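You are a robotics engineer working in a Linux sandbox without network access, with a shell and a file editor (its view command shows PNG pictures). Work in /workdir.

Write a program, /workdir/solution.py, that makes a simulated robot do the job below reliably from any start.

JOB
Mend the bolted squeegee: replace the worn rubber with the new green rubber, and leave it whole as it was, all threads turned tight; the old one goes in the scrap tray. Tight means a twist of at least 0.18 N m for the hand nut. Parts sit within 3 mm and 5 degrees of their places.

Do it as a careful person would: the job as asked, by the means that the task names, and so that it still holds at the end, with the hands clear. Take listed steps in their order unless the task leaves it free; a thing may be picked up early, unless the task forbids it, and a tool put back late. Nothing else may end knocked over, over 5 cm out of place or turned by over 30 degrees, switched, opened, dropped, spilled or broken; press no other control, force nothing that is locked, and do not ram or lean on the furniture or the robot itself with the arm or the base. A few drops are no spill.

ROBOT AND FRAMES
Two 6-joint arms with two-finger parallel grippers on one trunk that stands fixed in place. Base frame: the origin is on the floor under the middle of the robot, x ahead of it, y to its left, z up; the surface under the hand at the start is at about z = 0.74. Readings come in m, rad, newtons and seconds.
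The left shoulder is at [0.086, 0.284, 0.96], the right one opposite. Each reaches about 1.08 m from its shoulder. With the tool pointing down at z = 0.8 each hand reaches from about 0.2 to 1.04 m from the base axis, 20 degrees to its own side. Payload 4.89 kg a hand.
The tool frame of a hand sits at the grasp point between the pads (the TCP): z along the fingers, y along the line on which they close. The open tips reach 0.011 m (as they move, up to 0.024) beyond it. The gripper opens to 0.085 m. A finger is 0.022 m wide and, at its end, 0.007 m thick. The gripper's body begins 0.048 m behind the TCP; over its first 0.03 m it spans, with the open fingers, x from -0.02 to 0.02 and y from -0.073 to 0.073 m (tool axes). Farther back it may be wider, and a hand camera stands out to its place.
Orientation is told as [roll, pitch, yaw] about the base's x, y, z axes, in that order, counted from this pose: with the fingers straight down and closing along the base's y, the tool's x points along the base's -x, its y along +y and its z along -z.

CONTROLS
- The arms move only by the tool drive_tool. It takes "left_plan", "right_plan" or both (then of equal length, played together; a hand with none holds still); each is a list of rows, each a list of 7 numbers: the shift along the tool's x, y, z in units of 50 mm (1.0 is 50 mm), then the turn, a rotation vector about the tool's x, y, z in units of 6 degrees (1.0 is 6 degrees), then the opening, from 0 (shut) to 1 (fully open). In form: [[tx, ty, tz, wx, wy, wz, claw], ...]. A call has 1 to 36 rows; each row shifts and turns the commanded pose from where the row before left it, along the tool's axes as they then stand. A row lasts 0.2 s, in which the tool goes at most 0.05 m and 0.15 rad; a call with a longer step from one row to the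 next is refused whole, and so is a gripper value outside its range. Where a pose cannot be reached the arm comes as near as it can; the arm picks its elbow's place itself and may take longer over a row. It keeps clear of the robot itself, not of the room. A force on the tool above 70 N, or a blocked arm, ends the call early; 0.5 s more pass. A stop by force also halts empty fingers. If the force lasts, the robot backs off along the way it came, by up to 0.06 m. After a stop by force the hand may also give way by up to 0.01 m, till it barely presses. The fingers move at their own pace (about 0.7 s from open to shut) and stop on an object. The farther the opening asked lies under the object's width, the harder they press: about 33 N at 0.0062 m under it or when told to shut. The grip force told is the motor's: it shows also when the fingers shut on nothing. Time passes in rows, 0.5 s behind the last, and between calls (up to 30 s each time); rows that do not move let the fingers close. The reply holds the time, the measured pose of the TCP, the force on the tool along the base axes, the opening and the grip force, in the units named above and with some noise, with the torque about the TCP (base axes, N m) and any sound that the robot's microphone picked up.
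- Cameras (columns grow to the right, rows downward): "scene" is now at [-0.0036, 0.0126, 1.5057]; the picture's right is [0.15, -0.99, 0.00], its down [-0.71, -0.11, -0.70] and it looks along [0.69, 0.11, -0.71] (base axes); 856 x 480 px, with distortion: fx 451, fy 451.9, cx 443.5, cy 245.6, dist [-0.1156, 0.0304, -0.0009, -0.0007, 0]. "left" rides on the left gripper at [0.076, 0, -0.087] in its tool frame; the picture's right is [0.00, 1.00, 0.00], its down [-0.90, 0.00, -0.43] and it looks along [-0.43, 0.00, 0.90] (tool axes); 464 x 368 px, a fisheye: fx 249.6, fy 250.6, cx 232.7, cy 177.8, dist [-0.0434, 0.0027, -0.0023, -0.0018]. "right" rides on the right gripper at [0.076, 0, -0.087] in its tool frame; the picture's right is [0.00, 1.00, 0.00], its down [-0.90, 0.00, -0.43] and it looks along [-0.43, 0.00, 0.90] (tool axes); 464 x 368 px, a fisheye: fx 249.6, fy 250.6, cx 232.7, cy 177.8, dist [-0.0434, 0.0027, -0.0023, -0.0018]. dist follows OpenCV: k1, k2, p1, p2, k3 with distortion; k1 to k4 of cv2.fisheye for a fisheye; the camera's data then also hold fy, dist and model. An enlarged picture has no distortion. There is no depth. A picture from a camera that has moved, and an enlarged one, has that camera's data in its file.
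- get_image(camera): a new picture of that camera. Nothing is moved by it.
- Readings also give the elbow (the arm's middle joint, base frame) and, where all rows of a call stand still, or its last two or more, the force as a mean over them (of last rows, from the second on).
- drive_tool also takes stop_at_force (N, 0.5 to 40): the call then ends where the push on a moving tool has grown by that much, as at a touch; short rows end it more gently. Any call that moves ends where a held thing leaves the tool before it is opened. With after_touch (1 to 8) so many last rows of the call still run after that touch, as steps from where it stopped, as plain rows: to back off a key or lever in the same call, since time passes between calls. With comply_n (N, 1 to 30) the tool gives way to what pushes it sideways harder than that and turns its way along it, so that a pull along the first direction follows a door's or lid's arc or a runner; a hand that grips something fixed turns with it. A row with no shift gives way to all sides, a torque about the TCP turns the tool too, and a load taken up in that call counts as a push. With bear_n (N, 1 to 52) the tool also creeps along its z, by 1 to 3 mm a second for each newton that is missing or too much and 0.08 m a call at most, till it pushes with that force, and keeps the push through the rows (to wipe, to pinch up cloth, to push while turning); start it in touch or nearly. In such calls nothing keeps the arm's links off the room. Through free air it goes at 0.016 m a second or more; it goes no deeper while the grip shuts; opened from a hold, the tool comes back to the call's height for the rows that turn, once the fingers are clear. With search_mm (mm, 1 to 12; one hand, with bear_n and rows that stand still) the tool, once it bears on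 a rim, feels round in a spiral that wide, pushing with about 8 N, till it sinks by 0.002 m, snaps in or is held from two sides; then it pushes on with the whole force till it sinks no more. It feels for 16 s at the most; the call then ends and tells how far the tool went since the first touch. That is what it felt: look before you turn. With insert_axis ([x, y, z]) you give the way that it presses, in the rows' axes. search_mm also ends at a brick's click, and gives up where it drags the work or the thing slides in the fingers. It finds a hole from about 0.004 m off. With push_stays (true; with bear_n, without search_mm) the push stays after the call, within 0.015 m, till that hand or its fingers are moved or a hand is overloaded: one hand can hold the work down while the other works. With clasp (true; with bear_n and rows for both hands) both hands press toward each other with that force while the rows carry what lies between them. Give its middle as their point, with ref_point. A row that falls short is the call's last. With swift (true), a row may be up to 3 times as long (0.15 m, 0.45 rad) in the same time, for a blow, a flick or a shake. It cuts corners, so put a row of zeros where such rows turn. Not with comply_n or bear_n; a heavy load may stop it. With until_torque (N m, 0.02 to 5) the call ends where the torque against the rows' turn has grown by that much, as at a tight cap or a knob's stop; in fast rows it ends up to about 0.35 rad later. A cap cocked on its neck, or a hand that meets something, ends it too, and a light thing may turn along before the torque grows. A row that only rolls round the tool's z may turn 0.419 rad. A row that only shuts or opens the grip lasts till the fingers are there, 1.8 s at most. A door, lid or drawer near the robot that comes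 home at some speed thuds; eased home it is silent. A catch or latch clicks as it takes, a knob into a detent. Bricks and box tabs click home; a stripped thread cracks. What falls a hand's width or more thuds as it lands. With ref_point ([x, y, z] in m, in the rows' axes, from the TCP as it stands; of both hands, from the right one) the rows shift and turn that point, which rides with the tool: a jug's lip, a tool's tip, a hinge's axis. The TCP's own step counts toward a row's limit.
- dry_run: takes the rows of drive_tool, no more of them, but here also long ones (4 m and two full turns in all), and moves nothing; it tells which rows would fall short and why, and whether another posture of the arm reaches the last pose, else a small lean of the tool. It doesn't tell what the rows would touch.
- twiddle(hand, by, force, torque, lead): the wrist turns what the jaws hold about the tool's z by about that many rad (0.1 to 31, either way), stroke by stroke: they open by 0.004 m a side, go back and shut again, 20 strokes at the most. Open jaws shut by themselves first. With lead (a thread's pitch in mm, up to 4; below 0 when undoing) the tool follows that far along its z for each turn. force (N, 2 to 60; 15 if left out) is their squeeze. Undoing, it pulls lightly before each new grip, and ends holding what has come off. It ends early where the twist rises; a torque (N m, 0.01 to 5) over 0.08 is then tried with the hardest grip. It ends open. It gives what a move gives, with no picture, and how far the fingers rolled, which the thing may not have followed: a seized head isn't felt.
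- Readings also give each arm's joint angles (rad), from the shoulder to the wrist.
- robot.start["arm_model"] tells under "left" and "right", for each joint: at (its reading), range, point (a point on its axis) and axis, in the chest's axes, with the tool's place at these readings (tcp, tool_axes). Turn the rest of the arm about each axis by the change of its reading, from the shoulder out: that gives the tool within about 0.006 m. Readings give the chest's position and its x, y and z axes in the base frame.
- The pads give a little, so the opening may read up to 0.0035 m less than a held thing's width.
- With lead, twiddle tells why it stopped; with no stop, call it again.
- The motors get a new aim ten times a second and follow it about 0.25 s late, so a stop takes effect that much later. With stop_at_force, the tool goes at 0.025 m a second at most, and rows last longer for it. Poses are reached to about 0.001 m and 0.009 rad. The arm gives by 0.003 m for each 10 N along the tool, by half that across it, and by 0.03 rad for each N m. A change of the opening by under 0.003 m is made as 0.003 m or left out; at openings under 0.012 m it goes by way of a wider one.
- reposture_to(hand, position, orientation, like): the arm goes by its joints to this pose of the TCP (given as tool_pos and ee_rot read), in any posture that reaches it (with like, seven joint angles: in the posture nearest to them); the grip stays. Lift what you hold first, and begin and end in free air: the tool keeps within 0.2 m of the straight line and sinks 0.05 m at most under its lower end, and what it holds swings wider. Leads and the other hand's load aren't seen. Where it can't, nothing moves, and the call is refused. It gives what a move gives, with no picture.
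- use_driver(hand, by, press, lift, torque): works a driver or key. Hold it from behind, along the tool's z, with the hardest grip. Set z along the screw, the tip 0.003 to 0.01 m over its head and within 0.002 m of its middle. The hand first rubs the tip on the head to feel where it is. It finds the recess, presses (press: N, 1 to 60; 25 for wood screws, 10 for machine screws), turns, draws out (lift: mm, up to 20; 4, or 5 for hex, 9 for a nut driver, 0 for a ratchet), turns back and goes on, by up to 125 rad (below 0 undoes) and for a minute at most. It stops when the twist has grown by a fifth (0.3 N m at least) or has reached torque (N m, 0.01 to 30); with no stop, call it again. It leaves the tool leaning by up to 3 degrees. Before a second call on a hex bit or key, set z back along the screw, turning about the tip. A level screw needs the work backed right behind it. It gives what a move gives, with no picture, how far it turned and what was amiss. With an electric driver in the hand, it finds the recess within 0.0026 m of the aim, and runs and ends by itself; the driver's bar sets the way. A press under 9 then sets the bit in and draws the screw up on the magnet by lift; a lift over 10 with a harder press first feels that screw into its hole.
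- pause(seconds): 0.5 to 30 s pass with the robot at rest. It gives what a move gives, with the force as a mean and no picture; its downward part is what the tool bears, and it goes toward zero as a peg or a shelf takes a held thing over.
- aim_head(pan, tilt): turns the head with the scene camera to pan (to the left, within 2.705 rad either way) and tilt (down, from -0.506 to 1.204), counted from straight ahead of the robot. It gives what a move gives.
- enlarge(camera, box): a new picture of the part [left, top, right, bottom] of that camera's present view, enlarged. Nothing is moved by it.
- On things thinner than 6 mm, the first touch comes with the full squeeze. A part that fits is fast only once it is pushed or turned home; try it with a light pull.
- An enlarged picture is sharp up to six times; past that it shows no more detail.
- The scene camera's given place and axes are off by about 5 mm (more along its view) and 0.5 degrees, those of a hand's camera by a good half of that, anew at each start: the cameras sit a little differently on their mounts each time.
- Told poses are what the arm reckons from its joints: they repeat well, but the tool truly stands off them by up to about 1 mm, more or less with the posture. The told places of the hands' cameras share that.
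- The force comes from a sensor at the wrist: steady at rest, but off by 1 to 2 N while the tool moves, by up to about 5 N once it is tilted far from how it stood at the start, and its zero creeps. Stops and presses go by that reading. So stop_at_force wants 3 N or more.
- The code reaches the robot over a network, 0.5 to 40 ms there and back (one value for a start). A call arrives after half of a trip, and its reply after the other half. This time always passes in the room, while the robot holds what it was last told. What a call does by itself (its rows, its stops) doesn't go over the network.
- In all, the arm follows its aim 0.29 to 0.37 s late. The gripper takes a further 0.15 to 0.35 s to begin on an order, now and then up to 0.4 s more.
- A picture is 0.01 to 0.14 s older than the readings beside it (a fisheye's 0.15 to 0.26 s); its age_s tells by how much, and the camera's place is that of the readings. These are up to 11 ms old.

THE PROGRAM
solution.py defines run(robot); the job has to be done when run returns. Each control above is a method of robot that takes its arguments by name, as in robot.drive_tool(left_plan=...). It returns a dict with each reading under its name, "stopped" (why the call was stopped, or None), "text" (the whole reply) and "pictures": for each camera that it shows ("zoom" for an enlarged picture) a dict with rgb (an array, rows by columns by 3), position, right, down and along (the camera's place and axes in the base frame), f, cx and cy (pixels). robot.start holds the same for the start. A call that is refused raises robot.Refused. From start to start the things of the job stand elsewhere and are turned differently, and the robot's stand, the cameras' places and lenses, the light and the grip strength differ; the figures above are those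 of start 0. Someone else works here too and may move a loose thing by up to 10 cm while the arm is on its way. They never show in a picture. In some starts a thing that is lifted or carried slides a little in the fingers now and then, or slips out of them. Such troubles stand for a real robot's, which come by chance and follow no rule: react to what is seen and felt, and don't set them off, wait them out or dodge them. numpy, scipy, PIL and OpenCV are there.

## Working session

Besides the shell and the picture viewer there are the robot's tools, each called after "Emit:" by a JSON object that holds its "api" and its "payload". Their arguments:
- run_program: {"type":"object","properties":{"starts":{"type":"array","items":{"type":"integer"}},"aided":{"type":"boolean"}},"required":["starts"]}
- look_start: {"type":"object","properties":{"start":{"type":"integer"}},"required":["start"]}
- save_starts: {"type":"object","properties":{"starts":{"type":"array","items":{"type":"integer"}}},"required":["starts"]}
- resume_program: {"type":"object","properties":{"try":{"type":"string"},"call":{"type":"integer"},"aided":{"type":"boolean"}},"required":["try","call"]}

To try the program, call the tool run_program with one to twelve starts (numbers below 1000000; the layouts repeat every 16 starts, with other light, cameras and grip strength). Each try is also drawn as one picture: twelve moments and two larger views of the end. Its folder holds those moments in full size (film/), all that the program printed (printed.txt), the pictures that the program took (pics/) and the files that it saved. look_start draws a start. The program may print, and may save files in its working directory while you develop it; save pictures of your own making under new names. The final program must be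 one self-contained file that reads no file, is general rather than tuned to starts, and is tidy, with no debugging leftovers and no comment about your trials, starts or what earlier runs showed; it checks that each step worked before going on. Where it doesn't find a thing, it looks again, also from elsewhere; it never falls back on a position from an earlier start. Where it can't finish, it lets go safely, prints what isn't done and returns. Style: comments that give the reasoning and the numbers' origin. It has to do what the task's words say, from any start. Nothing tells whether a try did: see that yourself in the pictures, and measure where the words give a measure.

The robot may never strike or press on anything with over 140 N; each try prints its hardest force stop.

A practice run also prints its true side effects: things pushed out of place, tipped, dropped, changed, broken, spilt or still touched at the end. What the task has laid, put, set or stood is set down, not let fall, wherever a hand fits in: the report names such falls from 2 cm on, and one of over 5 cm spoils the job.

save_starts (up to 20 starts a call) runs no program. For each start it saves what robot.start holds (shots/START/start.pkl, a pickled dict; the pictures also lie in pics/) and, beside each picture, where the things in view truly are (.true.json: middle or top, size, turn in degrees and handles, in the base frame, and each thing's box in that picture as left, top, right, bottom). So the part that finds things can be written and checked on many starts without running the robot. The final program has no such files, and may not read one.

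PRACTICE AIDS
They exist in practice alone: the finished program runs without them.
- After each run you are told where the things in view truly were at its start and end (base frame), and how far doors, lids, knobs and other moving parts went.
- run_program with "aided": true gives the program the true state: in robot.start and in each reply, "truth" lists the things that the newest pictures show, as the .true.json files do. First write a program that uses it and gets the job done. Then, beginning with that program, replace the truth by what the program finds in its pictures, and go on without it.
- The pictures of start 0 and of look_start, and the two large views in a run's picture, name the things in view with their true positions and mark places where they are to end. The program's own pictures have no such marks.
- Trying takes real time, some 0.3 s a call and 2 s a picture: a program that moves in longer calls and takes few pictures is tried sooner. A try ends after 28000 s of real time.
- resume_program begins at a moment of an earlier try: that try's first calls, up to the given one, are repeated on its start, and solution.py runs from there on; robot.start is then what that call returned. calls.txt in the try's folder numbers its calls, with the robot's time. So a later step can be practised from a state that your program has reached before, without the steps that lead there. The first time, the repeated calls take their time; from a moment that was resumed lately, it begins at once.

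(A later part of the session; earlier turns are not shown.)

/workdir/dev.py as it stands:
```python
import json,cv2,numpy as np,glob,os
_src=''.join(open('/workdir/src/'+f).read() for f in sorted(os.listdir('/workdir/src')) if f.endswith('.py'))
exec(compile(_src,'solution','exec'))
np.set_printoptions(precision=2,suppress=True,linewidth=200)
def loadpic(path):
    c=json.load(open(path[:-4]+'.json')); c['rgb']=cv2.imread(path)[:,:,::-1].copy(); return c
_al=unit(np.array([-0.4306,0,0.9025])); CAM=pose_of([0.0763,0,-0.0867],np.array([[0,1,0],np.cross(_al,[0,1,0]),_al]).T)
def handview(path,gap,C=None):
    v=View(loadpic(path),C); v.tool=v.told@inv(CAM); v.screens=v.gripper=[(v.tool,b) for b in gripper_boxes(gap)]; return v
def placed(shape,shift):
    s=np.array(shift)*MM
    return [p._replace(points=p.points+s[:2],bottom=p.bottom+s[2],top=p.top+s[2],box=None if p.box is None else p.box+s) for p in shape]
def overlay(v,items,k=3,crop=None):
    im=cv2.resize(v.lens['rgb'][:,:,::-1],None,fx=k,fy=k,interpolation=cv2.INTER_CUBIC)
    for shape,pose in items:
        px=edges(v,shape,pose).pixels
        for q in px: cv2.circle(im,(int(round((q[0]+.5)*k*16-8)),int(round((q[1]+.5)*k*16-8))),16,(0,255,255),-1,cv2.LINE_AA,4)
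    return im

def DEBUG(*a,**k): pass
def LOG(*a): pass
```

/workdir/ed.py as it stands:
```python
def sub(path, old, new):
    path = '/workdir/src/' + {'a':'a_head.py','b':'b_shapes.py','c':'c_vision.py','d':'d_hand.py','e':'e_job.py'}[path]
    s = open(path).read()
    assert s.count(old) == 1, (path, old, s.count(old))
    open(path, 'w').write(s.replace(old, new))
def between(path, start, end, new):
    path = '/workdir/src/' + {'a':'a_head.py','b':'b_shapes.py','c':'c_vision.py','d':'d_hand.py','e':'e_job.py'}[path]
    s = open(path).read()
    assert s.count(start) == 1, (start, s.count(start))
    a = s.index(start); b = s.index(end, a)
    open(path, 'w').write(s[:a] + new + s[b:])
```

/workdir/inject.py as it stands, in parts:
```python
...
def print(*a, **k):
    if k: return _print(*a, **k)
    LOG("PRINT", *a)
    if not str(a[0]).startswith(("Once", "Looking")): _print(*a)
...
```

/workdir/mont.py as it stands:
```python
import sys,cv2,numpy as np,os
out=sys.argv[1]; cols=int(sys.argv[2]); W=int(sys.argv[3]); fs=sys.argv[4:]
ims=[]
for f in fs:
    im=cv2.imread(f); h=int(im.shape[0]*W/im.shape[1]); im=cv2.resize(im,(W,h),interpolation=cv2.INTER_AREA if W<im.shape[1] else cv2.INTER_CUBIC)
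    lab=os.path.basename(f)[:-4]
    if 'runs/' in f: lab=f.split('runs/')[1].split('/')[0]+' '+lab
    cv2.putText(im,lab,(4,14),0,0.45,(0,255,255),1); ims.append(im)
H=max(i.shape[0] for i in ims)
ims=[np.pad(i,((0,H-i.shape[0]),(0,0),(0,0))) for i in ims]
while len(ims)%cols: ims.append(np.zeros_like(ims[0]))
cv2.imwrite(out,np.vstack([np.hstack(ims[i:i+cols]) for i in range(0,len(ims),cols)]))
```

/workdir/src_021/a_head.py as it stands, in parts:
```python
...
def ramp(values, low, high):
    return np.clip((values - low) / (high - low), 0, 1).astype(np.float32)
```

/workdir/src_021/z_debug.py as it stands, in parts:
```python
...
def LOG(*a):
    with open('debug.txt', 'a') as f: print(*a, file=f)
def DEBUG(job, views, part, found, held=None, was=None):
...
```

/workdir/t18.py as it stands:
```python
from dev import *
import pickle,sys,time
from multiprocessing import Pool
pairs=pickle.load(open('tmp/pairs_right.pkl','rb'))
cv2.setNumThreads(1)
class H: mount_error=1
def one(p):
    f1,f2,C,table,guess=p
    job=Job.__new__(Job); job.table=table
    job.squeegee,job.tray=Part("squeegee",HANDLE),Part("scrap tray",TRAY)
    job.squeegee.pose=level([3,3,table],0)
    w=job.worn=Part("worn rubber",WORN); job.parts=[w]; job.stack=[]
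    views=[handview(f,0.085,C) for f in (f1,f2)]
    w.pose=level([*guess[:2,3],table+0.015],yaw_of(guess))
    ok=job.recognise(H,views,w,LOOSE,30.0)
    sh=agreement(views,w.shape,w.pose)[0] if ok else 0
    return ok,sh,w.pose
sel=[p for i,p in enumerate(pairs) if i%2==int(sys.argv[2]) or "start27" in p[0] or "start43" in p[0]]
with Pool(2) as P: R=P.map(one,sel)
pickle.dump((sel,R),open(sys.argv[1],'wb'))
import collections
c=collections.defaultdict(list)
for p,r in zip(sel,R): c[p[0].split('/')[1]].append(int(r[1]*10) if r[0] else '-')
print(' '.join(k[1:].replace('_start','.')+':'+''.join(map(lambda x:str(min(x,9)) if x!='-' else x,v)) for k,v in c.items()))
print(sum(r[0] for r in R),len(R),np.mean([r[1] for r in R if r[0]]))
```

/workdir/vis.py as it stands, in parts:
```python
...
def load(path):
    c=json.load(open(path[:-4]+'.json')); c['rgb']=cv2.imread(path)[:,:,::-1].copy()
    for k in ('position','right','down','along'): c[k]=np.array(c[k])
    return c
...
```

View /workdir/tmp/m.png

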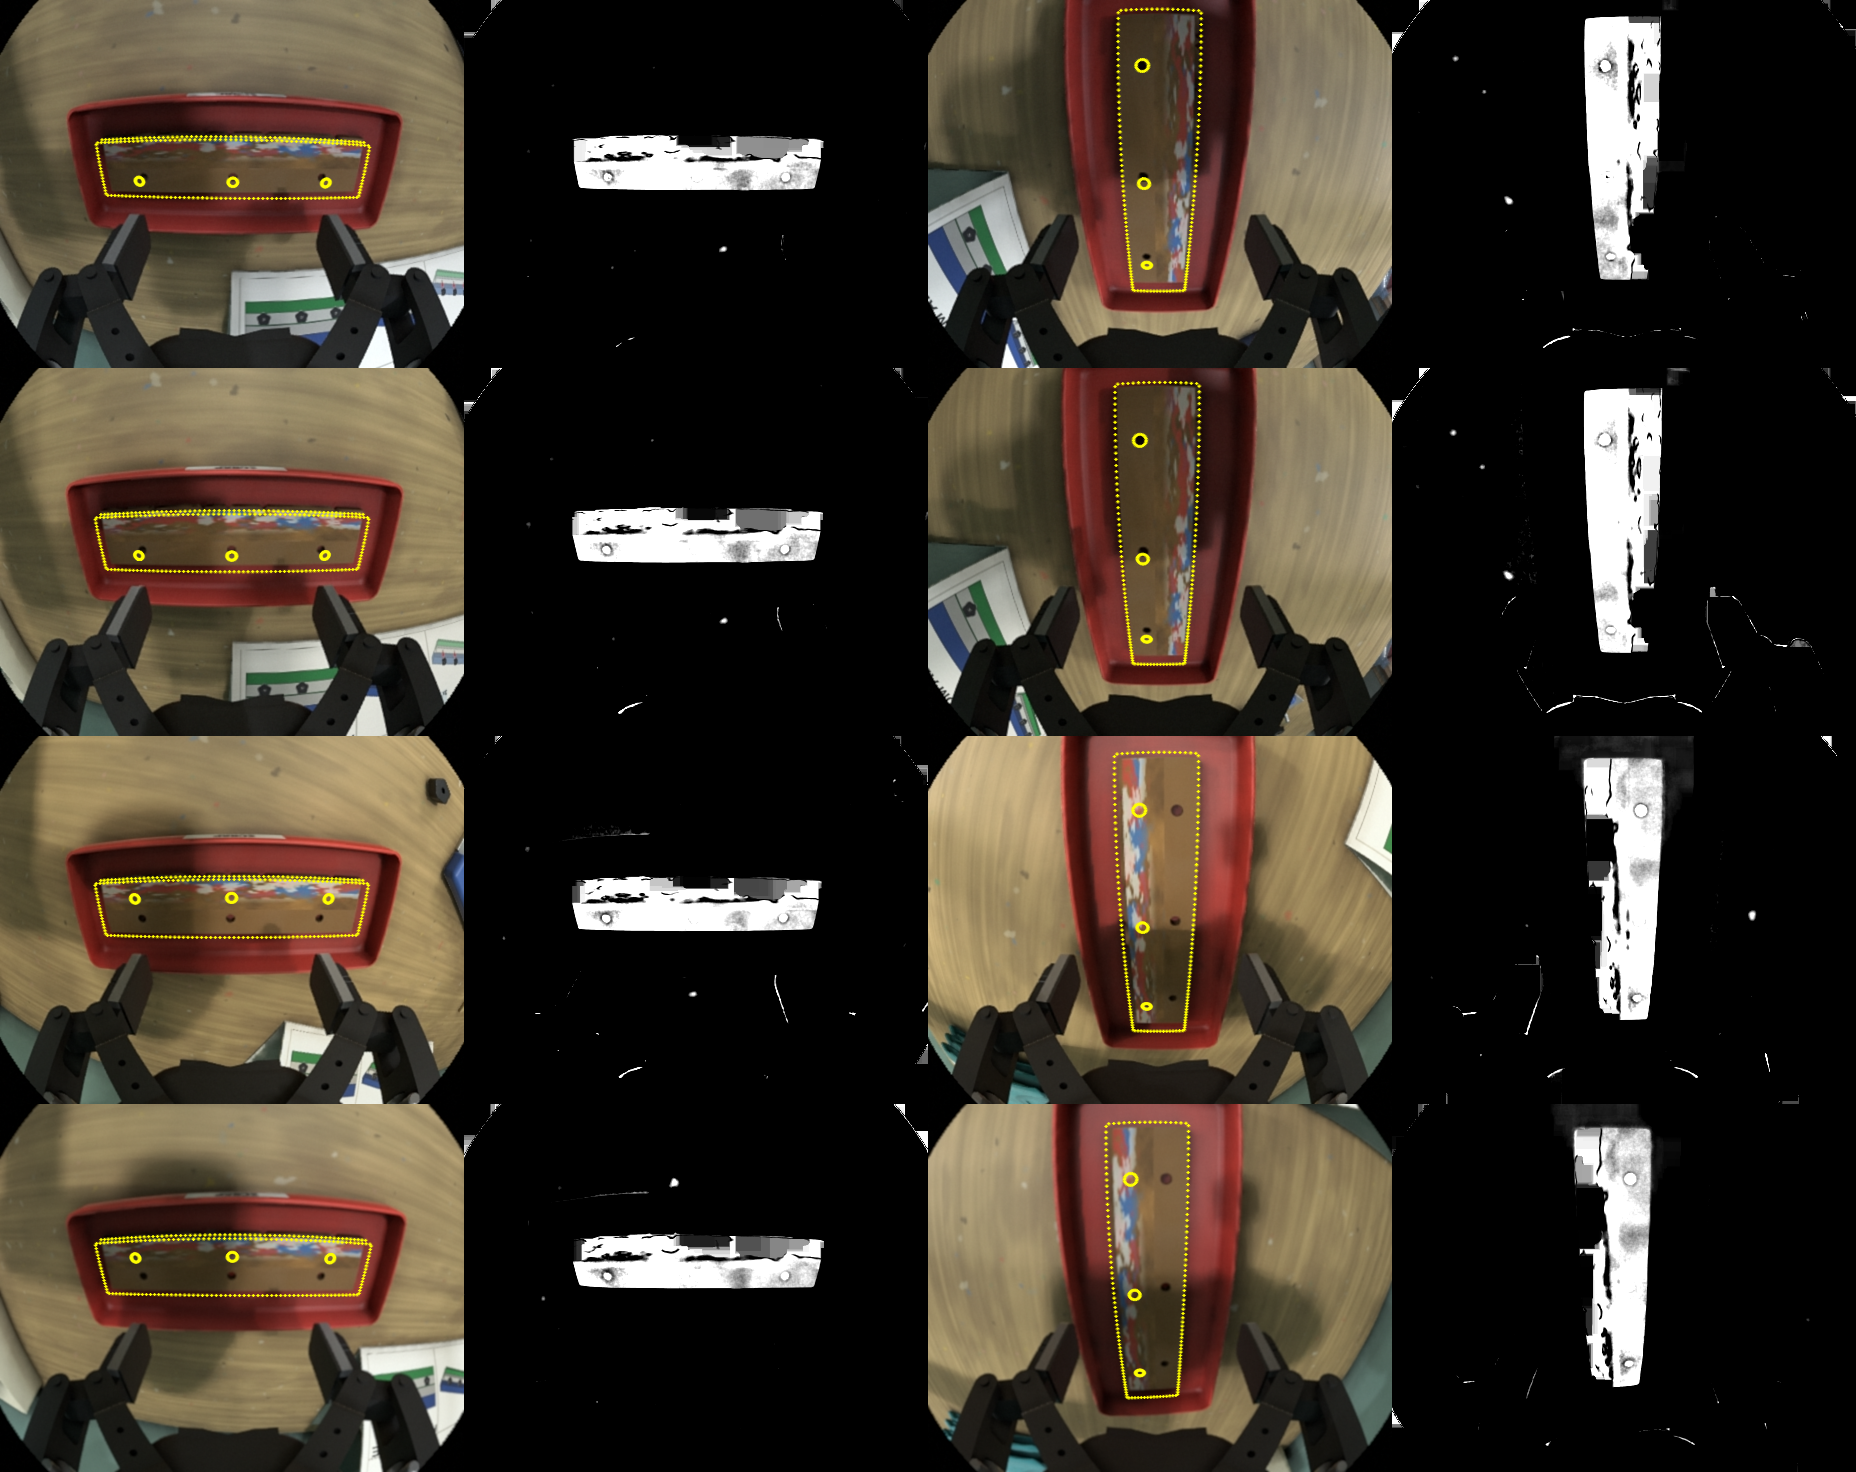

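```bash
cd /workdir && python - <<'E'
from ed import *
between('c','''        # The tray's blurred outline''','''        self.maps = {''','''        # The tray's blurred outline, red mixed with wood, looks brown for 3 px.  The old rubber has a band of
        # paint stains, up to 25 px wide, between its brown top and its brown edge; the red ones are under 15 px.
        tray = cv2.morphologyEx(ramp(a, 0.3, 0.5), cv2.MORPH_OPEN, np.ones((15, 15)))
        outline = cv2.dilate(tray, np.ones((7, 7)))
        brown = ramp(a - b, 0.06, 0.17) * (1 - red) * (1 - outline)
        stained = cv2.morphologyEx(brown, cv2.MORPH_CLOSE, np.ones((25, 25)))
        stained = np.maximum(stained, cv2.dilate(stained, np.ones((9, 9))) * outline)
        brown = np.maximum(brown, stained * (1 - wood) * (1 - tray))
''')
E
sed -i 's/if i%2==int(sys.argv\[2\]).*\]$/]/' t18.py; grep -n "^sel" t18.py
export OMP_NUM_THREADS=1 OPENBLAS_NUM_THREADS=1; python t18.py tmp/r1.pkl 0
```

```text
18:sel=[p for i,p in enumerate(pairs) ]
20.20:99 20.21:99 20.22:98 20.23:98 20.24:9 20.25:89 20.26:99 20.27:97 20.28:99 20.29:98 20.30:99 20.31:99 21.32:99 21.33:99 21.34:899 21.35:99 21.36:99 21.37:99 21.38:98 21.39:88 21.40:9 21.41:89 21.43:98 24.10:9899 25.0:98777767777687-8889 25.10:99 25.12:9879889888898888888998 25.13:98 25.14:99999999899999999899999 25.15:999 25.2:999999 25.3:999688888888888889 25.5:9899999998898 25.7:777777778778787887777 25.8:999999888989899989988888
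201 202 0.8806754224801585
```

```bash
cd /workdir && for d in runs/01[6-9]_start* runs/02[01]_start*; do [ -f $d/debug.txt ] && grep -H -B1 -A0 "^LOST" $d/debug.txt | cut -c1-200 | sed 's/debug.txt//; s/runs.//; s/  */ /g'; done | head -60
```

```text
019_start1/- fit47 clamp bar n2 share 1.00 [699.19 450. 739.7 ] yaw -89.81 tilt 0.1
019_start1/:LOST the fingers met something beside the clamp bar 598.6 [0.7 0.45 0.77] stopped in row 9 (left hand): the force on the tool changed by as much as was asked; the commanded 
--
019_start1/- fit87 hand nut 3 n1 share 0.43 [880.56 149.11 788.08] yaw -173.45 tilt 0.2 held [ 0.66 0.08 26. ] change [-0.08 0.06 0.24] [-0. -0. 0.24]
019_start1/:LOST the hand nut 3 has shifted in the fingers 1003.9 [0.84 0.05 0.8 ] None
019_start3/- fit57 hand nut 1 n1 share 0.50 [862.99 313.26 788.44] yaw -157.24 tilt 0.1 held [-0.26 0.41 26.98] change [-0.02 0.02 0.16] [-0. 0. 0.25]
019_start3/:LOST the hand nut 1 has shifted in the fingers 692.3 [0.83 0.42 0.8 ] None
--
019_start3/- fit75 hand nut 2 n1 share 0.50 [891.12 246.12 787.6 ] yaw -159.70 tilt 0.1 held [ 0.13 0.46 27.92] change [ 0.04 -0.02 -0.01] [ 0. -0. 0.54]
019_start3/:LOST the hand nut 2 has shifted in the fingers 907.1 [0.78 0.22 0.8 ] None
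--
019_start3/- fit93 hand nut 3 n1 share 0.42 [914.46 174.33 787.84] yaw -161.95 tilt 0.2 held [ 0.03 0.43 28.19] change [ 0.03 -0.04 0.11] [0. 0. 0.15]
019_start3/:LOST the hand nut 3 has shifted in the fingers 1130.2 [0.81 0.14 0.8 ] None
019_start4/- fit31 worn rubber n1 share 0.50 NOEND [739.55 138.67 788.65] yaw -121.97 tilt 0.8 held [ 1.78 0.45 22.41] change [ 0.78 -0.45 1.26] [-0.06 -0.7 -0.54]
019_start4/:LOST the worn rubber slipped out of the fingers 405.2 [ 0.6 -0. 0.81] stopped in row 11 (left hand): the held thing left the tool; the commanded pose is now the measured 
020_start21/- fit85 hand nut 3 n2 share 0.92 [540.3 81.35 740.32] yaw -133.18 tilt 0.0
020_start21/:LOST the fingers did not close on the hand nut 3 922.6 [0.54 0.08 0.77] None
020_start29/- fit30 worn rubber n1 share 0.61 NOEND [756.79 182.06 785.3 ] yaw -130.74 tilt 0.3 held [ 0.76 0.08 22.9 ] change [ 0.31 -0.08 -0.02] [-0.03 -0.22 -0.31]
020_start29/:LOST the worn rubber slipped out of the fingers 398.2 [ 0.66 -0.15 0.81] stopped in row 18 (left hand): the held thing left the tool; the commanded pose is now the measured
--
020_start29/- fit44 green rubber n1 share 0.98 NOEND [893.9 460.53 787.04] yaw -98.12 tilt 0.1 held [-0.83 -0.01 23.62] change [-0.27 0.01 0.43] [ 0.07 -0.07 0.21]
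020_start29/:LOST the green rubber slipped out of the fingers 560.5 [0.77 0.2 0.81] stopped in row 16 (left hand): the held thing left the tool; the commanded pose is now the measured o
021_start33/- fit45 green rubber n1 share 1.00 NOEND [910.51 569.25 788.3 ] yaw -122.53 tilt 0.5 held [ 0.45 0.15 23.59] change [ 0.42 -0.15 0. ] [0.08 0.5 0.06]
021_start33/:LOST the green rubber slipped out of the fingers 544.9 [0.9 0.49 0.81] stopped in row 5 (left hand): the held thing left the tool; the commanded pose is now the measured on
021_start34/- fit35 worn rubber n1 share 0.94 NOEND [ 669.88 -210.99 785.8 ] yaw -89.97 tilt 0.2 held [-0.84 -0.09 25.23] change [-0.9 0.09 -0.15] [0.06 0.31 0.27]
021_start34/:LOST the worn rubber slipped out of the fingers 470.3 [ 0.81 -0.25 0.81] stopped in row 8 (right hand): the held thing left the tool; the commanded pose is now the measured
021_start40/- fit43 green rubber n1 share 1.00 NOEND [983.11 508.44 787.36] yaw -106.65 tilt 3.4 held [-0.88 0.21 22.94] change [ 0.27 0.21 -0.15] [-0.18 0.03 0.37]
021_start40/:LOST the green rubber slipped out of the fingers 558.8 [0.88 0.24 0.81] stopped in row 15 (left hand): the held thing left the tool; the commanded pose is now the measured o
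021_start42/- fit27 squeegee n1 share 0.98 [755.76 99.9 739.52] yaw -84.76 tilt 0.0
021_start42/:LOST the clamp bar slipped out of the fingers 377.2 [0.76 0.1 0.79] stopped in row 7 (left hand): the held thing left the tool; the commanded pose is now the measured one
--
021_start42/- fit29 clamp bar n2 share 1.00 [778.15 102.25 735.5 ] yaw -84.17 tilt 2.7
021_start42/:LOST the fingers met something beside the clamp bar 393.7 [0.78 0.1 0.8 ] stopped in row 3 (left hand): the force on the tool changed by as much as was asked; the commanded
021_start42/- fit30 clamp bar n2 share 0.98 [777.56 102.44 735.73] yaw -84.47 tilt 2.1
021_start42/:LOST the fingers met something beside the clamp bar 408.8 [0.78 0.1 0.8 ] stopped in row 3 (left hand): the force on the tool changed by as much as was asked; the commanded
021_start42/- fit31 clamp bar n2 share 1.00 [777.98 102.36 735.55] yaw -84.44 tilt 1.3
021_start42/:LOST the fingers met something beside the clamp bar 423.2 [0.78 0.1 0.8 ] stopped in row 3 (left hand): the force on the tool changed by as much as was asked; the commanded
021_start42/- fit32 clamp bar n2 share 0.99 [778.26 102.61 735.27] yaw -84.58 tilt 0.8
021_start42/:LOST the fingers met something beside the clamp bar 437.7 [0.78 0.1 0.8 ] stopped in row 3 (left hand): the force on the tool changed by as much as was asked; the commanded
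021_start42/- fit33 clamp bar n2 share 0.99 [778.28 102.58 735.56] yaw -84.40 tilt 0.8
021_start42/:LOST the fingers met something beside the clamp bar 452.8 [0.78 0.1 0.8 ] stopped in row 2 (left hand): the force on the tool changed by as much as was asked; the commanded
021_start42/- fit34 clamp bar n2 share 0.97 [778.55 102.71 735.44] yaw -84.46 tilt 0.6
021_start42/:LOST the fingers met something beside the clamp bar 467.7 [0.78 0.1 0.8 ] stopped in row 3 (left hand): the force on the tool changed by as much as was asked; the commanded
021_start42/- fit35 clamp bar n2 share 0.99 [778.88 102.59 735.66] yaw -84.42 tilt 1.1
021_start42/:LOST the fingers met something beside the clamp bar 482.6 [0.78 0.1 0.8 ] stopped in row 3 (left hand): the force on the tool changed by as much as was asked; the commanded
021_start42/- fit36 clamp bar n2 share 1.00 [780.91 103.03 735.38] yaw -83.37 tilt 2.6
021_start42/:LOST the fingers met something beside the clamp bar 497.0 [0.78 0.1 0.8 ] stopped in row 3 (left hand): the force on the tool changed by as much as was asked; the commanded
021_start42/- fit37 clamp bar n2 share 0.98 [781.91 103.16 735.27] yaw -83.34 tilt 1.2
021_start42/:LOST the fingers met something beside the clamp bar 511.7 [0.78 0.1 0.79] stopped in row 4 (left hand): the force on the tool changed by as much as was asked; the commanded
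```

```bash
cd /workdir && grep -h "^SEEN" runs/02[2-5]_start*/debug.txt | grep -v "hand nut" | awk '{for(i=1;i<=NF;i++){if($i=="pitch")p=$(i+1); if($i=="roll")r=$(i+1)}; if(r>12||r<-12||p>12||p<-12) print}' | sed 's/  */ /g' | cut -c1-140 | awk '!s[$2 substr($0,1,42)]++' | head -40
```

```text
SEEN green rubber rel [ 1. -9. 26.] 0 pitch 0 roll 23 | off [ 0.1 0. -0.1] true tilt 22 fit 169
SEEN green rubber rel [ 1. -10. 26.] 0 pitch 0 roll 23 | off [ 0.2 0.8 -0. ] true tilt 22 fit 184
SEEN worn rubber rel [ 0. -6. 23.] 0 pitch 0 roll 59 | off [-1.3 0.7 -0.4] true tilt 58 fit 115
SEEN worn rubber rel [ 0. -4. 24.] 0 pitch 0 roll 66 | off [-2.6 0.9 -0.5] true tilt 58 fit 116
SEEN green rubber rel [-108. 87. 14.] 0 pitch 0 roll -36 | off [0.4 1. 1. ] true tilt 36 fit 74
SEEN green rubber rel [-107. 89. 13.] 0 pitch 0 roll -34 | off [1. 0.9 0.7] true tilt 34 fit 75
SEEN green rubber rel [-107. 92. 12.] 0 pitch 0 roll -32 | off [0.2 1.7 0.2] true tilt 31 fit 76
SEEN worn rubber rel [ -0. -165. 10.] -24 pitch 0 roll 26 | off [-1.9 -0.4 -0.4] true tilt 25 fit 52
SEEN worn rubber rel [ 22. -139. 10.] -6 pitch 0 roll 25 | off [-0.4 -1.1 -0.1] true tilt 24 fit 74
SEEN green rubber rel [-61. 6. 28.] 1 pitch 0 roll -57 | off [ 0.4 -0.7 0.3] true tilt 57 fit 171
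SEEN green rubber rel [-60. 12. 25.] 1 pitch -1 roll -46 | off [ 0.3 -0.3 1. ] true tilt 45 fit 181
SEEN green rubber rel [-59. 13. 25.] 0 pitch -1 roll -44 | off [ 0.8 -0.4 0.1] true tilt 43 fit 182
SEEN green rubber rel [-60. 13. 25.] 0 pitch 0 roll -44 | off [ 0.8 -0.6 0.3] true tilt 43 fit 183
SEEN green rubber rel [-69. 12. 25.] 1 pitch -1 roll -44 | off [ 0.4 -0.3 0.2] true tilt 44 fit 193
SEEN green rubber rel [-68. 11. 25.] 1 pitch 0 roll -44 | off [ 0.4 -0.2 -0.1] true tilt 44 fit 194
SEEN green rubber rel [-67. 11. 25.] 1 pitch -1 roll -44 | off [ 0. -0.4 0.3] true tilt 44 fit 195
SEEN green rubber rel [-67. 11. 25.] 2 pitch 0 roll -44 | off [ 0.8 -0.6 -0.1] true tilt 44 fit 196
SEEN green rubber rel [-61. 9. 25.] 2 pitch 0 roll -45 | off [ 0.7 -0.3 1. ] true tilt 45 fit 197
SEEN green rubber rel [-60. 9. 25.] 2 pitch 0 roll -44 | off [ 1.1 -0.9 0.1] true tilt 44 fit 198
SEEN green rubber rel [-60. 10. 25.] 1 pitch 0 roll -44 | off [-0. -0.9 0.4] true tilt 43 fit 199
SEEN green rubber rel [-64. 8. 25.] 2 pitch -1 roll -44 | off [ 0.5 -0.6 -0.1] true tilt 44 fit 201
SEEN green rubber rel [-64. 9. 24.] 2 pitch 0 roll -44 | off [ 0.6 -0.9 0.6] true tilt 43 fit 203
SEEN green rubber rel [-63. 9. 24.] 2 pitch 0 roll -44 | off [ 0.4 -0.8 0.5] true tilt 43 fit 204
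SEEN green rubber rel [-62. 7. 25.] 2 pitch 0 roll -45 | off [ 1. -1.2 -0.1] true tilt 45 fit 205
SEEN green rubber rel [-61. 7. 25.] 3 pitch 0 roll -45 | off [ 0.4 -0.5 0.2] true tilt 44 fit 206
SEEN green rubber rel [-61. 8. 25.] 2 pitch -1 roll -44 | off [ 0.9 -0.6 0.2] true tilt 43 fit 207
SEEN green rubber rel [-68. 5. 25.] 3 pitch 0 roll -45 | off [ 0.7 -0.7 0.6] true tilt 45 fit 218
SEEN worn rubber rel [111. 89. 18.] 15 pitch -5 roll -20 | off [-1.2 -0. 0.8] true tilt 20 fit 67
```

```bash
cd /workdir && ls runs/025_start10/film; ls runs/025_start10/pics/*.png | tail -12; for f in $(ls runs/025_start10/pics/*left.json | tail -7); do python -c "
import json,sys;c=json.load(open('$f'));print('$f'[-14:],c['position'],c['along'])"; done; python mont.py tmp/m.png 4 464 $(ls runs/025_start10/pics/*left.png | tail -7) $(ls runs/025_start10/pics/*scene.png | tail -3 | head -1); grep -c "INJ clamp" runs/02[2-5]*/debug.txt | awk -F: '{s+=$2} END {print s}'
```

```text
00_0s.png
01_35s.png
02_73s.png
03_120s.png
04_180s.png
05_251s.png
06_394s.png
07_547s.png
08_713s.png
09_835s.png
10_937s.png
11_950s.png
runs/025_start10/pics/517_left.png
runs/025_start10/pics/526_left.png
runs/025_start10/pics/529_left.png
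runs/025_start10/pics/533_left.png
runs/025_start10/pics/536_left.png
runs/025_start10/pics/539_left.png
runs/025_start10/pics/543_left.png
runs/025_start10/pics/546_left.png
runs/025_start10/pics/549_left.png
runs/025_start10/pics/555_scene.png
runs/025_start10/pics/557_scene.png
runs/025_start10/pics/559_scene.png
/529_left.json [0.67, 0.1543, 0.9181] [0.419, 0.096, -0.9029]
/533_left.json [0.6689, 0.1847, 1.0074] [0.424, -0.0763, -0.9025]
/536_left.json [0.7755, 0.2302, 0.9273] [-0.0037, -0.4345, -0.9007]
/539_left.json [0.6994, 0.1541, 0.9027] [0.4298, -0.0063, -0.9029]
/543_left.json [0.7298, 0.2477, 1.007] [0.082, -0.4283, -0.8999]
/546_left.json [0.7753, 0.2308, 0.9274] [-0.0002, -0.4348, -0.9006]
/549_left.json [0.6995, 0.1548, 0.9037] [0.4279, -0.0074, -0.9038]
52
```

View /workdir/tmp/m.png

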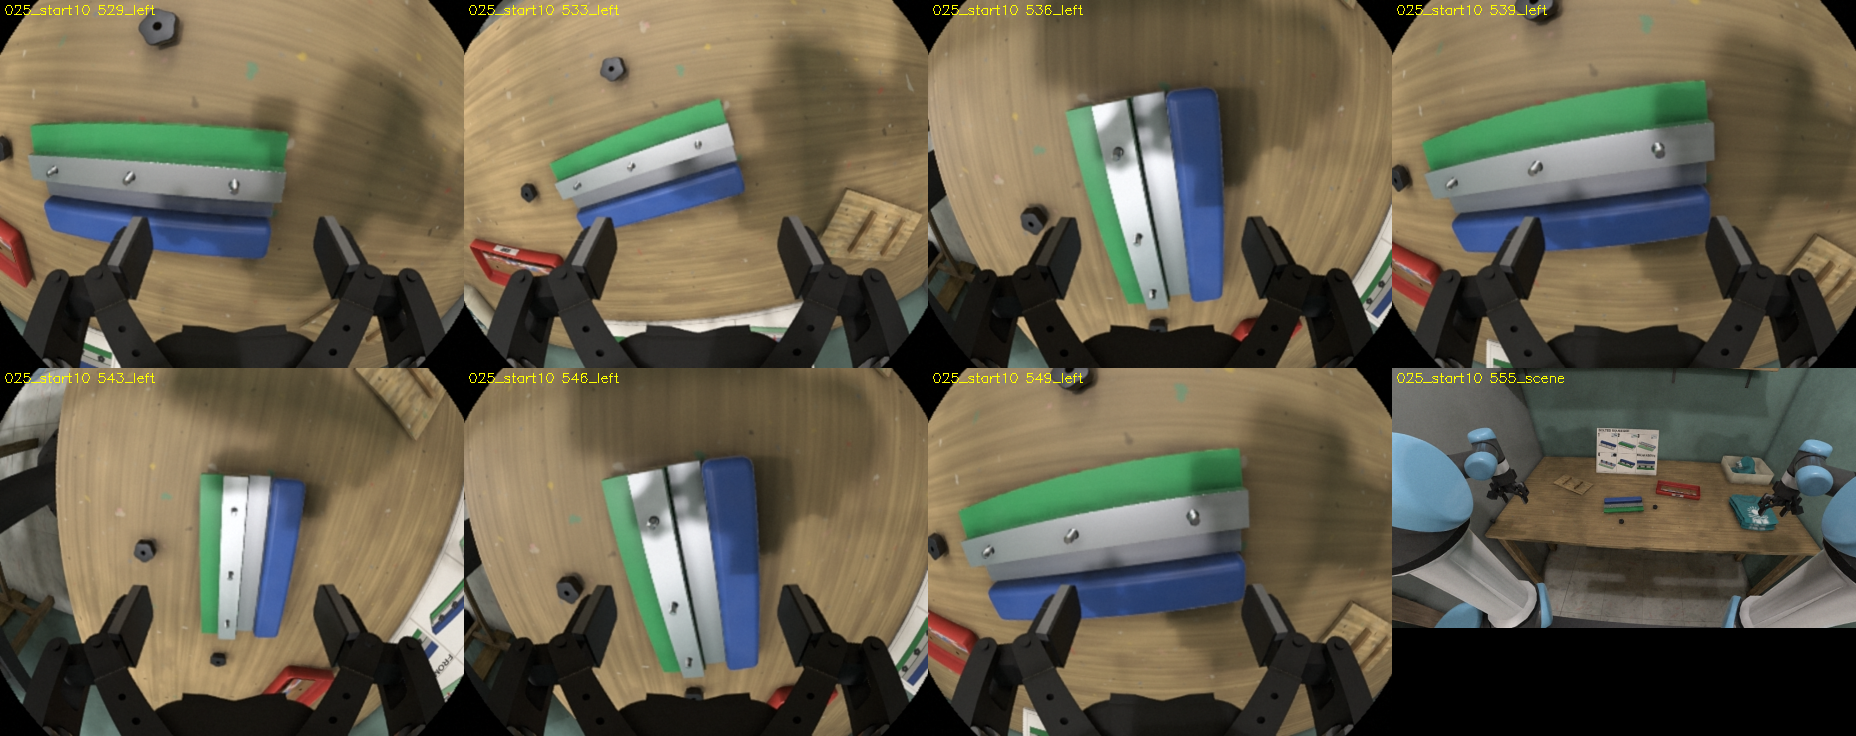

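```bash
cd /workdir && grep -nE "^LOST|  turn|  sunk|seated|wrench" runs/025_start10/debug.txt | cut -c1-210 | tail -32; printf 'def run(robot):\n    print(robot.start["text"][:600])\n' > solution.py
```

```text
10:  turn -1.2 [-4.3  4.5 11.3] [-0.02, 0.11, -0.02] 
28:  turn -1.2 [-3.3  2.8  9.8] [0.21, 0.16, -0.04] 
46:  turn -1.19 [-4.4  3.   8.8] [0.36, 0.11, -0.02] 
98:LOST INJ green rubber 562.8 [0.92 0.4  0.81] 
114:LOST INJ green rubber 600.9 [0.79 0.18 0.81] 
128:LOST the fingers did not close on the green rubber 633.9 [0.84 0.22 0.79] stopped in row 1 (left hand): the force on the tool passed i
132:LOST the fingers did not close on the green rubber 658.5 [0.85 0.18 0.79] 
138:LOST the green rubber was laid flat, to be taken squarely 701.8 [0.78 0.49 0.79] 
145:LOST INJ green rubber 729.8 [0.76 0.25 0.81] 
160:LOST INJ green rubber 760.7 [0.76 0.45 0.8 ] 
177:  sunk 0 6.9 [-0.08 -0.02] -0.03 [ 0.2 -0.2 -2.2] False
178:  seated 29.283392984799317 [-0.3 -0.8 -1.2] True
190:LOST INJ clamp bar 845.2 [0.76 0.1  0.81] 
202:LOST INJ hand nut 1 886.5 [0.74 0.17 0.82] 
```

Emit:
{"api": "resume_program", "payload": {"try": "025_start10", "call": 513}}

```text
start 10: the program ran to its end; ended at 949 s after 0 calls; force stops 1, the hardest at 70 N; side effects: none; picture: runs/026_start10/film.png
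truly, at the start (base frame, m): squeegee handle middle [0.783, 0.102, 0.758], turned -86.0 degrees; green rubber middle [0.952, 0.454, 0.765], turned -115.0 degrees; clamp bar middle [0.754, 0.1, 0.76], turned -86.0 degrees; hand nut middle [0.749, 0.175, 0.773], turned -86.0 degrees; hand nut middle [0.754, 0.1, 0.773], turned -86.0 degrees; hand nut middle [0.76, 0.025, 0.773], turned -86.0 degrees; worn rubber middle [0.743, 0.099, 0.751], turned -86.0 degrees; scrap tray top [0.926, -0.225, 0.744], turned -99.0 degrees
truly, at the end (base frame, m): squeegee handle middle [0.785, 0.103, 0.758], turned -82.0 degrees; green rubber middle [0.746, 0.098, 0.751], turned -82.0 degrees; clamp bar middle [0.757, 0.1, 0.76], turned -82.0 degrees; hand nut middle [0.591, 0.805, 0.753], turned 79.0 degrees; hand nut middle [0.65, 0.1, 0.748], turned 79.0 degrees; hand nut middle [0.77, -0.079, 0.748], turned 74.0 degrees; worn rubber middle [0.926, -0.23, 0.748], turned -99.0 degrees; scrap tray top [0.926, -0.225, 0.744], turned -99.0 degrees; folded teal t-shirt middle [0.755, -0.629, 0.792], turned -90.0 degrees; folded teal t-shirt middle [0.762, -0.623, 0.771], turned -89.0 degrees; folded teal t-shirt middle [0.754, -0.631, 0.75], turned -91.0 degrees
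clock: 948.6
left_tool_pos: [0.5207, 0.5201, 0.9902]
left_ee_rot: [0.002, 0.002, 0.0]
left_force: [0.3, -0.4, -1.1]
left_torque: [0.06, 0.06, -0.01]
left_finger_gap: 0.0851
left_grip_force: 0.1
left_joint angles: [-0.501, -0.021, 0.0, 1.991, 1.97, 1.574, -0.501]
left_elbow: [0.0558, 0.41, 1.385]
right_tool_pos: [0.5198, -0.5199, 0.9902]
right_ee_rot: [0.002, -0.002, 0.001]
right_force: [0.7, -0.2, -0.1]
right_torque: [0.03, 0.05, 0.01]
right_finger_gap: 0.0851
right_grip_force: 0.1
right_joint angles: [-0.504, -0.024, 0.0, 1.995, 1.97, 1.569, -0.506]
right_elbow: [0.0542, -0.4093, 1.3853]
righ
```

```bash
cd /workdir && sed -n '124,137p' runs/025_start10/debug.txt | cut -c1-200; python mont.py tmp/m.png 1 1300 $(sed -n '124,132p' runs/025_start10/debug.txt | grep -o "fit [0-9]*" | awk '{printf "runs/025_start10/fit%03d.jpg ",$2}')
```

```text
  fit73 green rubber n2 share 0.10  [823.2  255.16 753.4 ] yaw -82.18 tilt 35.6
  fit74 green rubber n2 share 0.97  [828.29 217.68 753.73] yaw -82.32 tilt 35.9
SEEN green rubber rel [-108.   87.   14.] 0 pitch 0 roll -36 | off [0.4 1.  1. ] true tilt 36 fit 74
PRINT Once more: the fingers did not close on the green rubber.
LOST the fingers did not close on the green rubber 633.9 [0.84 0.22 0.79] stopped in row 1 (left hand): the force on the tool passed i
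  fit75 green rubber n2 share 0.88  [829.75 217.8  752.98] yaw -82.20 tilt 34.3
SEEN green rubber rel [-107.   89.   13.] 0 pitch 0 roll -34 | off [1.  0.9 0.7] true tilt 34 fit 75
PRINT Once more: the fingers did not close on the green rubber.
LOST the fingers did not close on the green rubber 658.5 [0.85 0.18 0.79] 
  fit76 green rubber n2 share 0.98  [832.72 217.97 752.39] yaw -82.13 tilt 31.7
SEEN green rubber rel [-107.   92.   12.] 0 pitch 0 roll -32 | off [0.2 1.7 0.2] true tilt 31 fit 76
  weight green rubber 2.15 gap 0.0488 along -0.037
  fit77 green rubber n1 share 1.00  [831.56 217.49 785.71] yaw -81.78 tilt 0.6 held [-36.85   0.72  24.1 ] change [-0.77  0.72 -0.86] [-0.25 -0.27  0.74]
PRINT Once more: the green rubber was laid flat, to be taken squarely.
```

View /workdir/tmp/m.png

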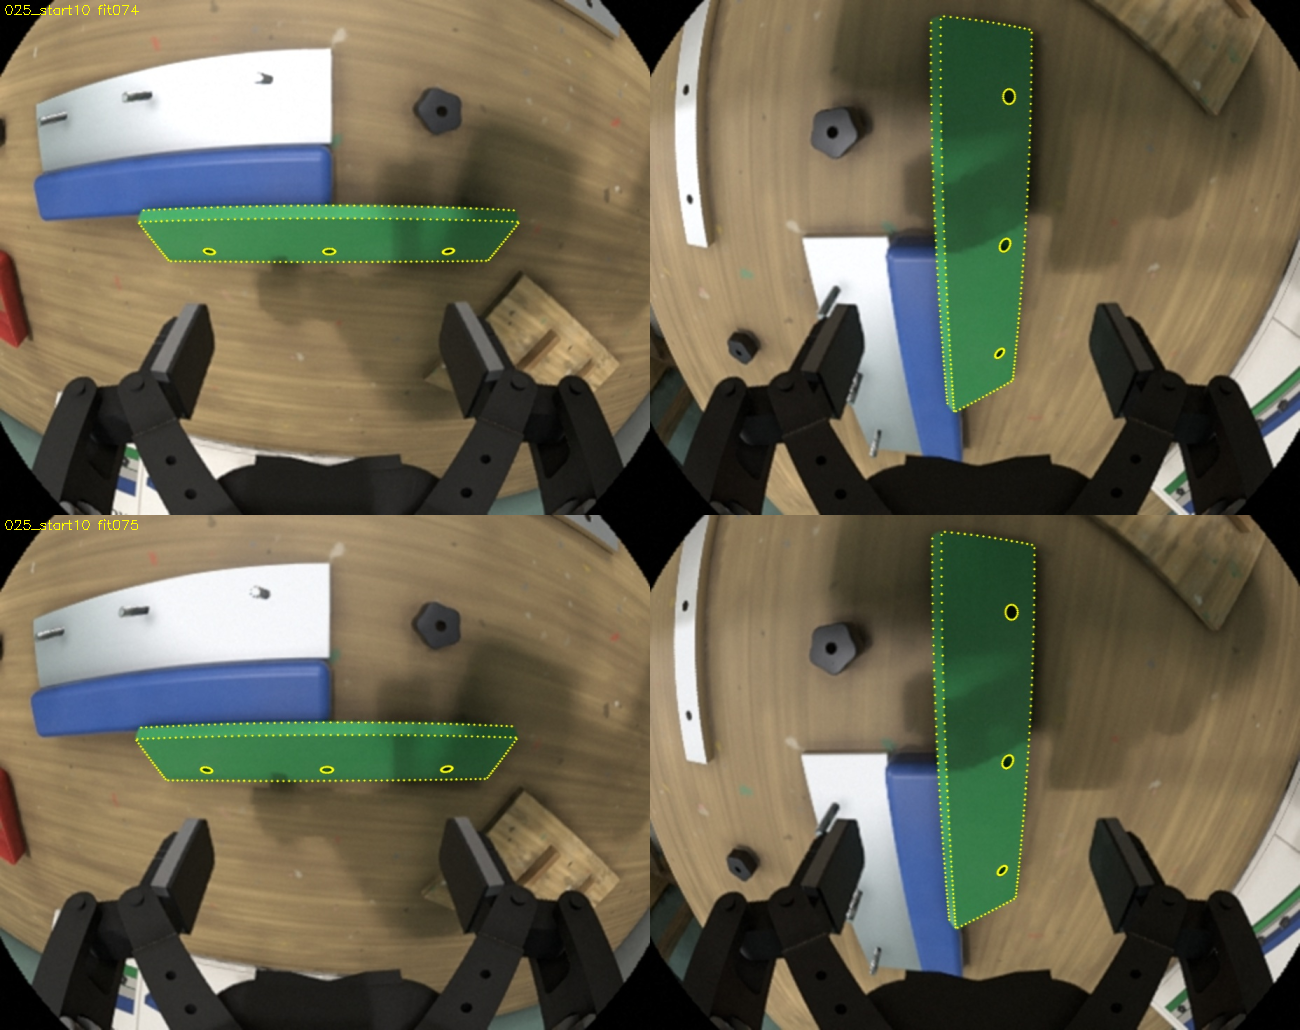

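```bash
cd /workdir && grep -h "weight" runs/02[2-5]_start*/debug.txt | awk '{print $2, $4=="1"||$4=="2"||$4=="3"? $5 : $4}' | python -c "
import sys,collections,numpy as np
d=collections.defaultdict(list)
for l in sys.stdin:
    a,b=l.split(); d[a].append(float(b))
for k,v in d.items(): v=np.sort(v); print(k,len(v),v[:3],np.median(v),v[-6:])"; grep -h "pull" runs/021_start3*/debug.txt | awk '{printf "%.1f ",$3}' | cut -c1-400
```

```text
clamp 41 [1.04 1.18 1.26] 1.9 [2.1  2.21 2.21 2.36 2.36 2.47]
worn 54 [0.82 0.86 0.87] 1.4849999999999999 [1.88 1.88 2.   2.02 2.24 2.8 ]
green 23 [0.71 0.91 0.92] 1.43 [1.85 1.87 2.02 2.15 2.63 3.06]
hand 63 [-1.3  -0.69 -0.41] 0.47 [1.02 1.02 1.05 1.21 1.35 2.45]
-0.3 -0.3 0.0 0.1 -0.3 -0.3 -0.6 -0.4 -0.1 0.1 -0.0 -0.4 -0.1 -0.1 -0.4 -0.2 -0.1 -0.5 -0.4 -0.4 -0.7 -0.7 -0.7 0.1 
```

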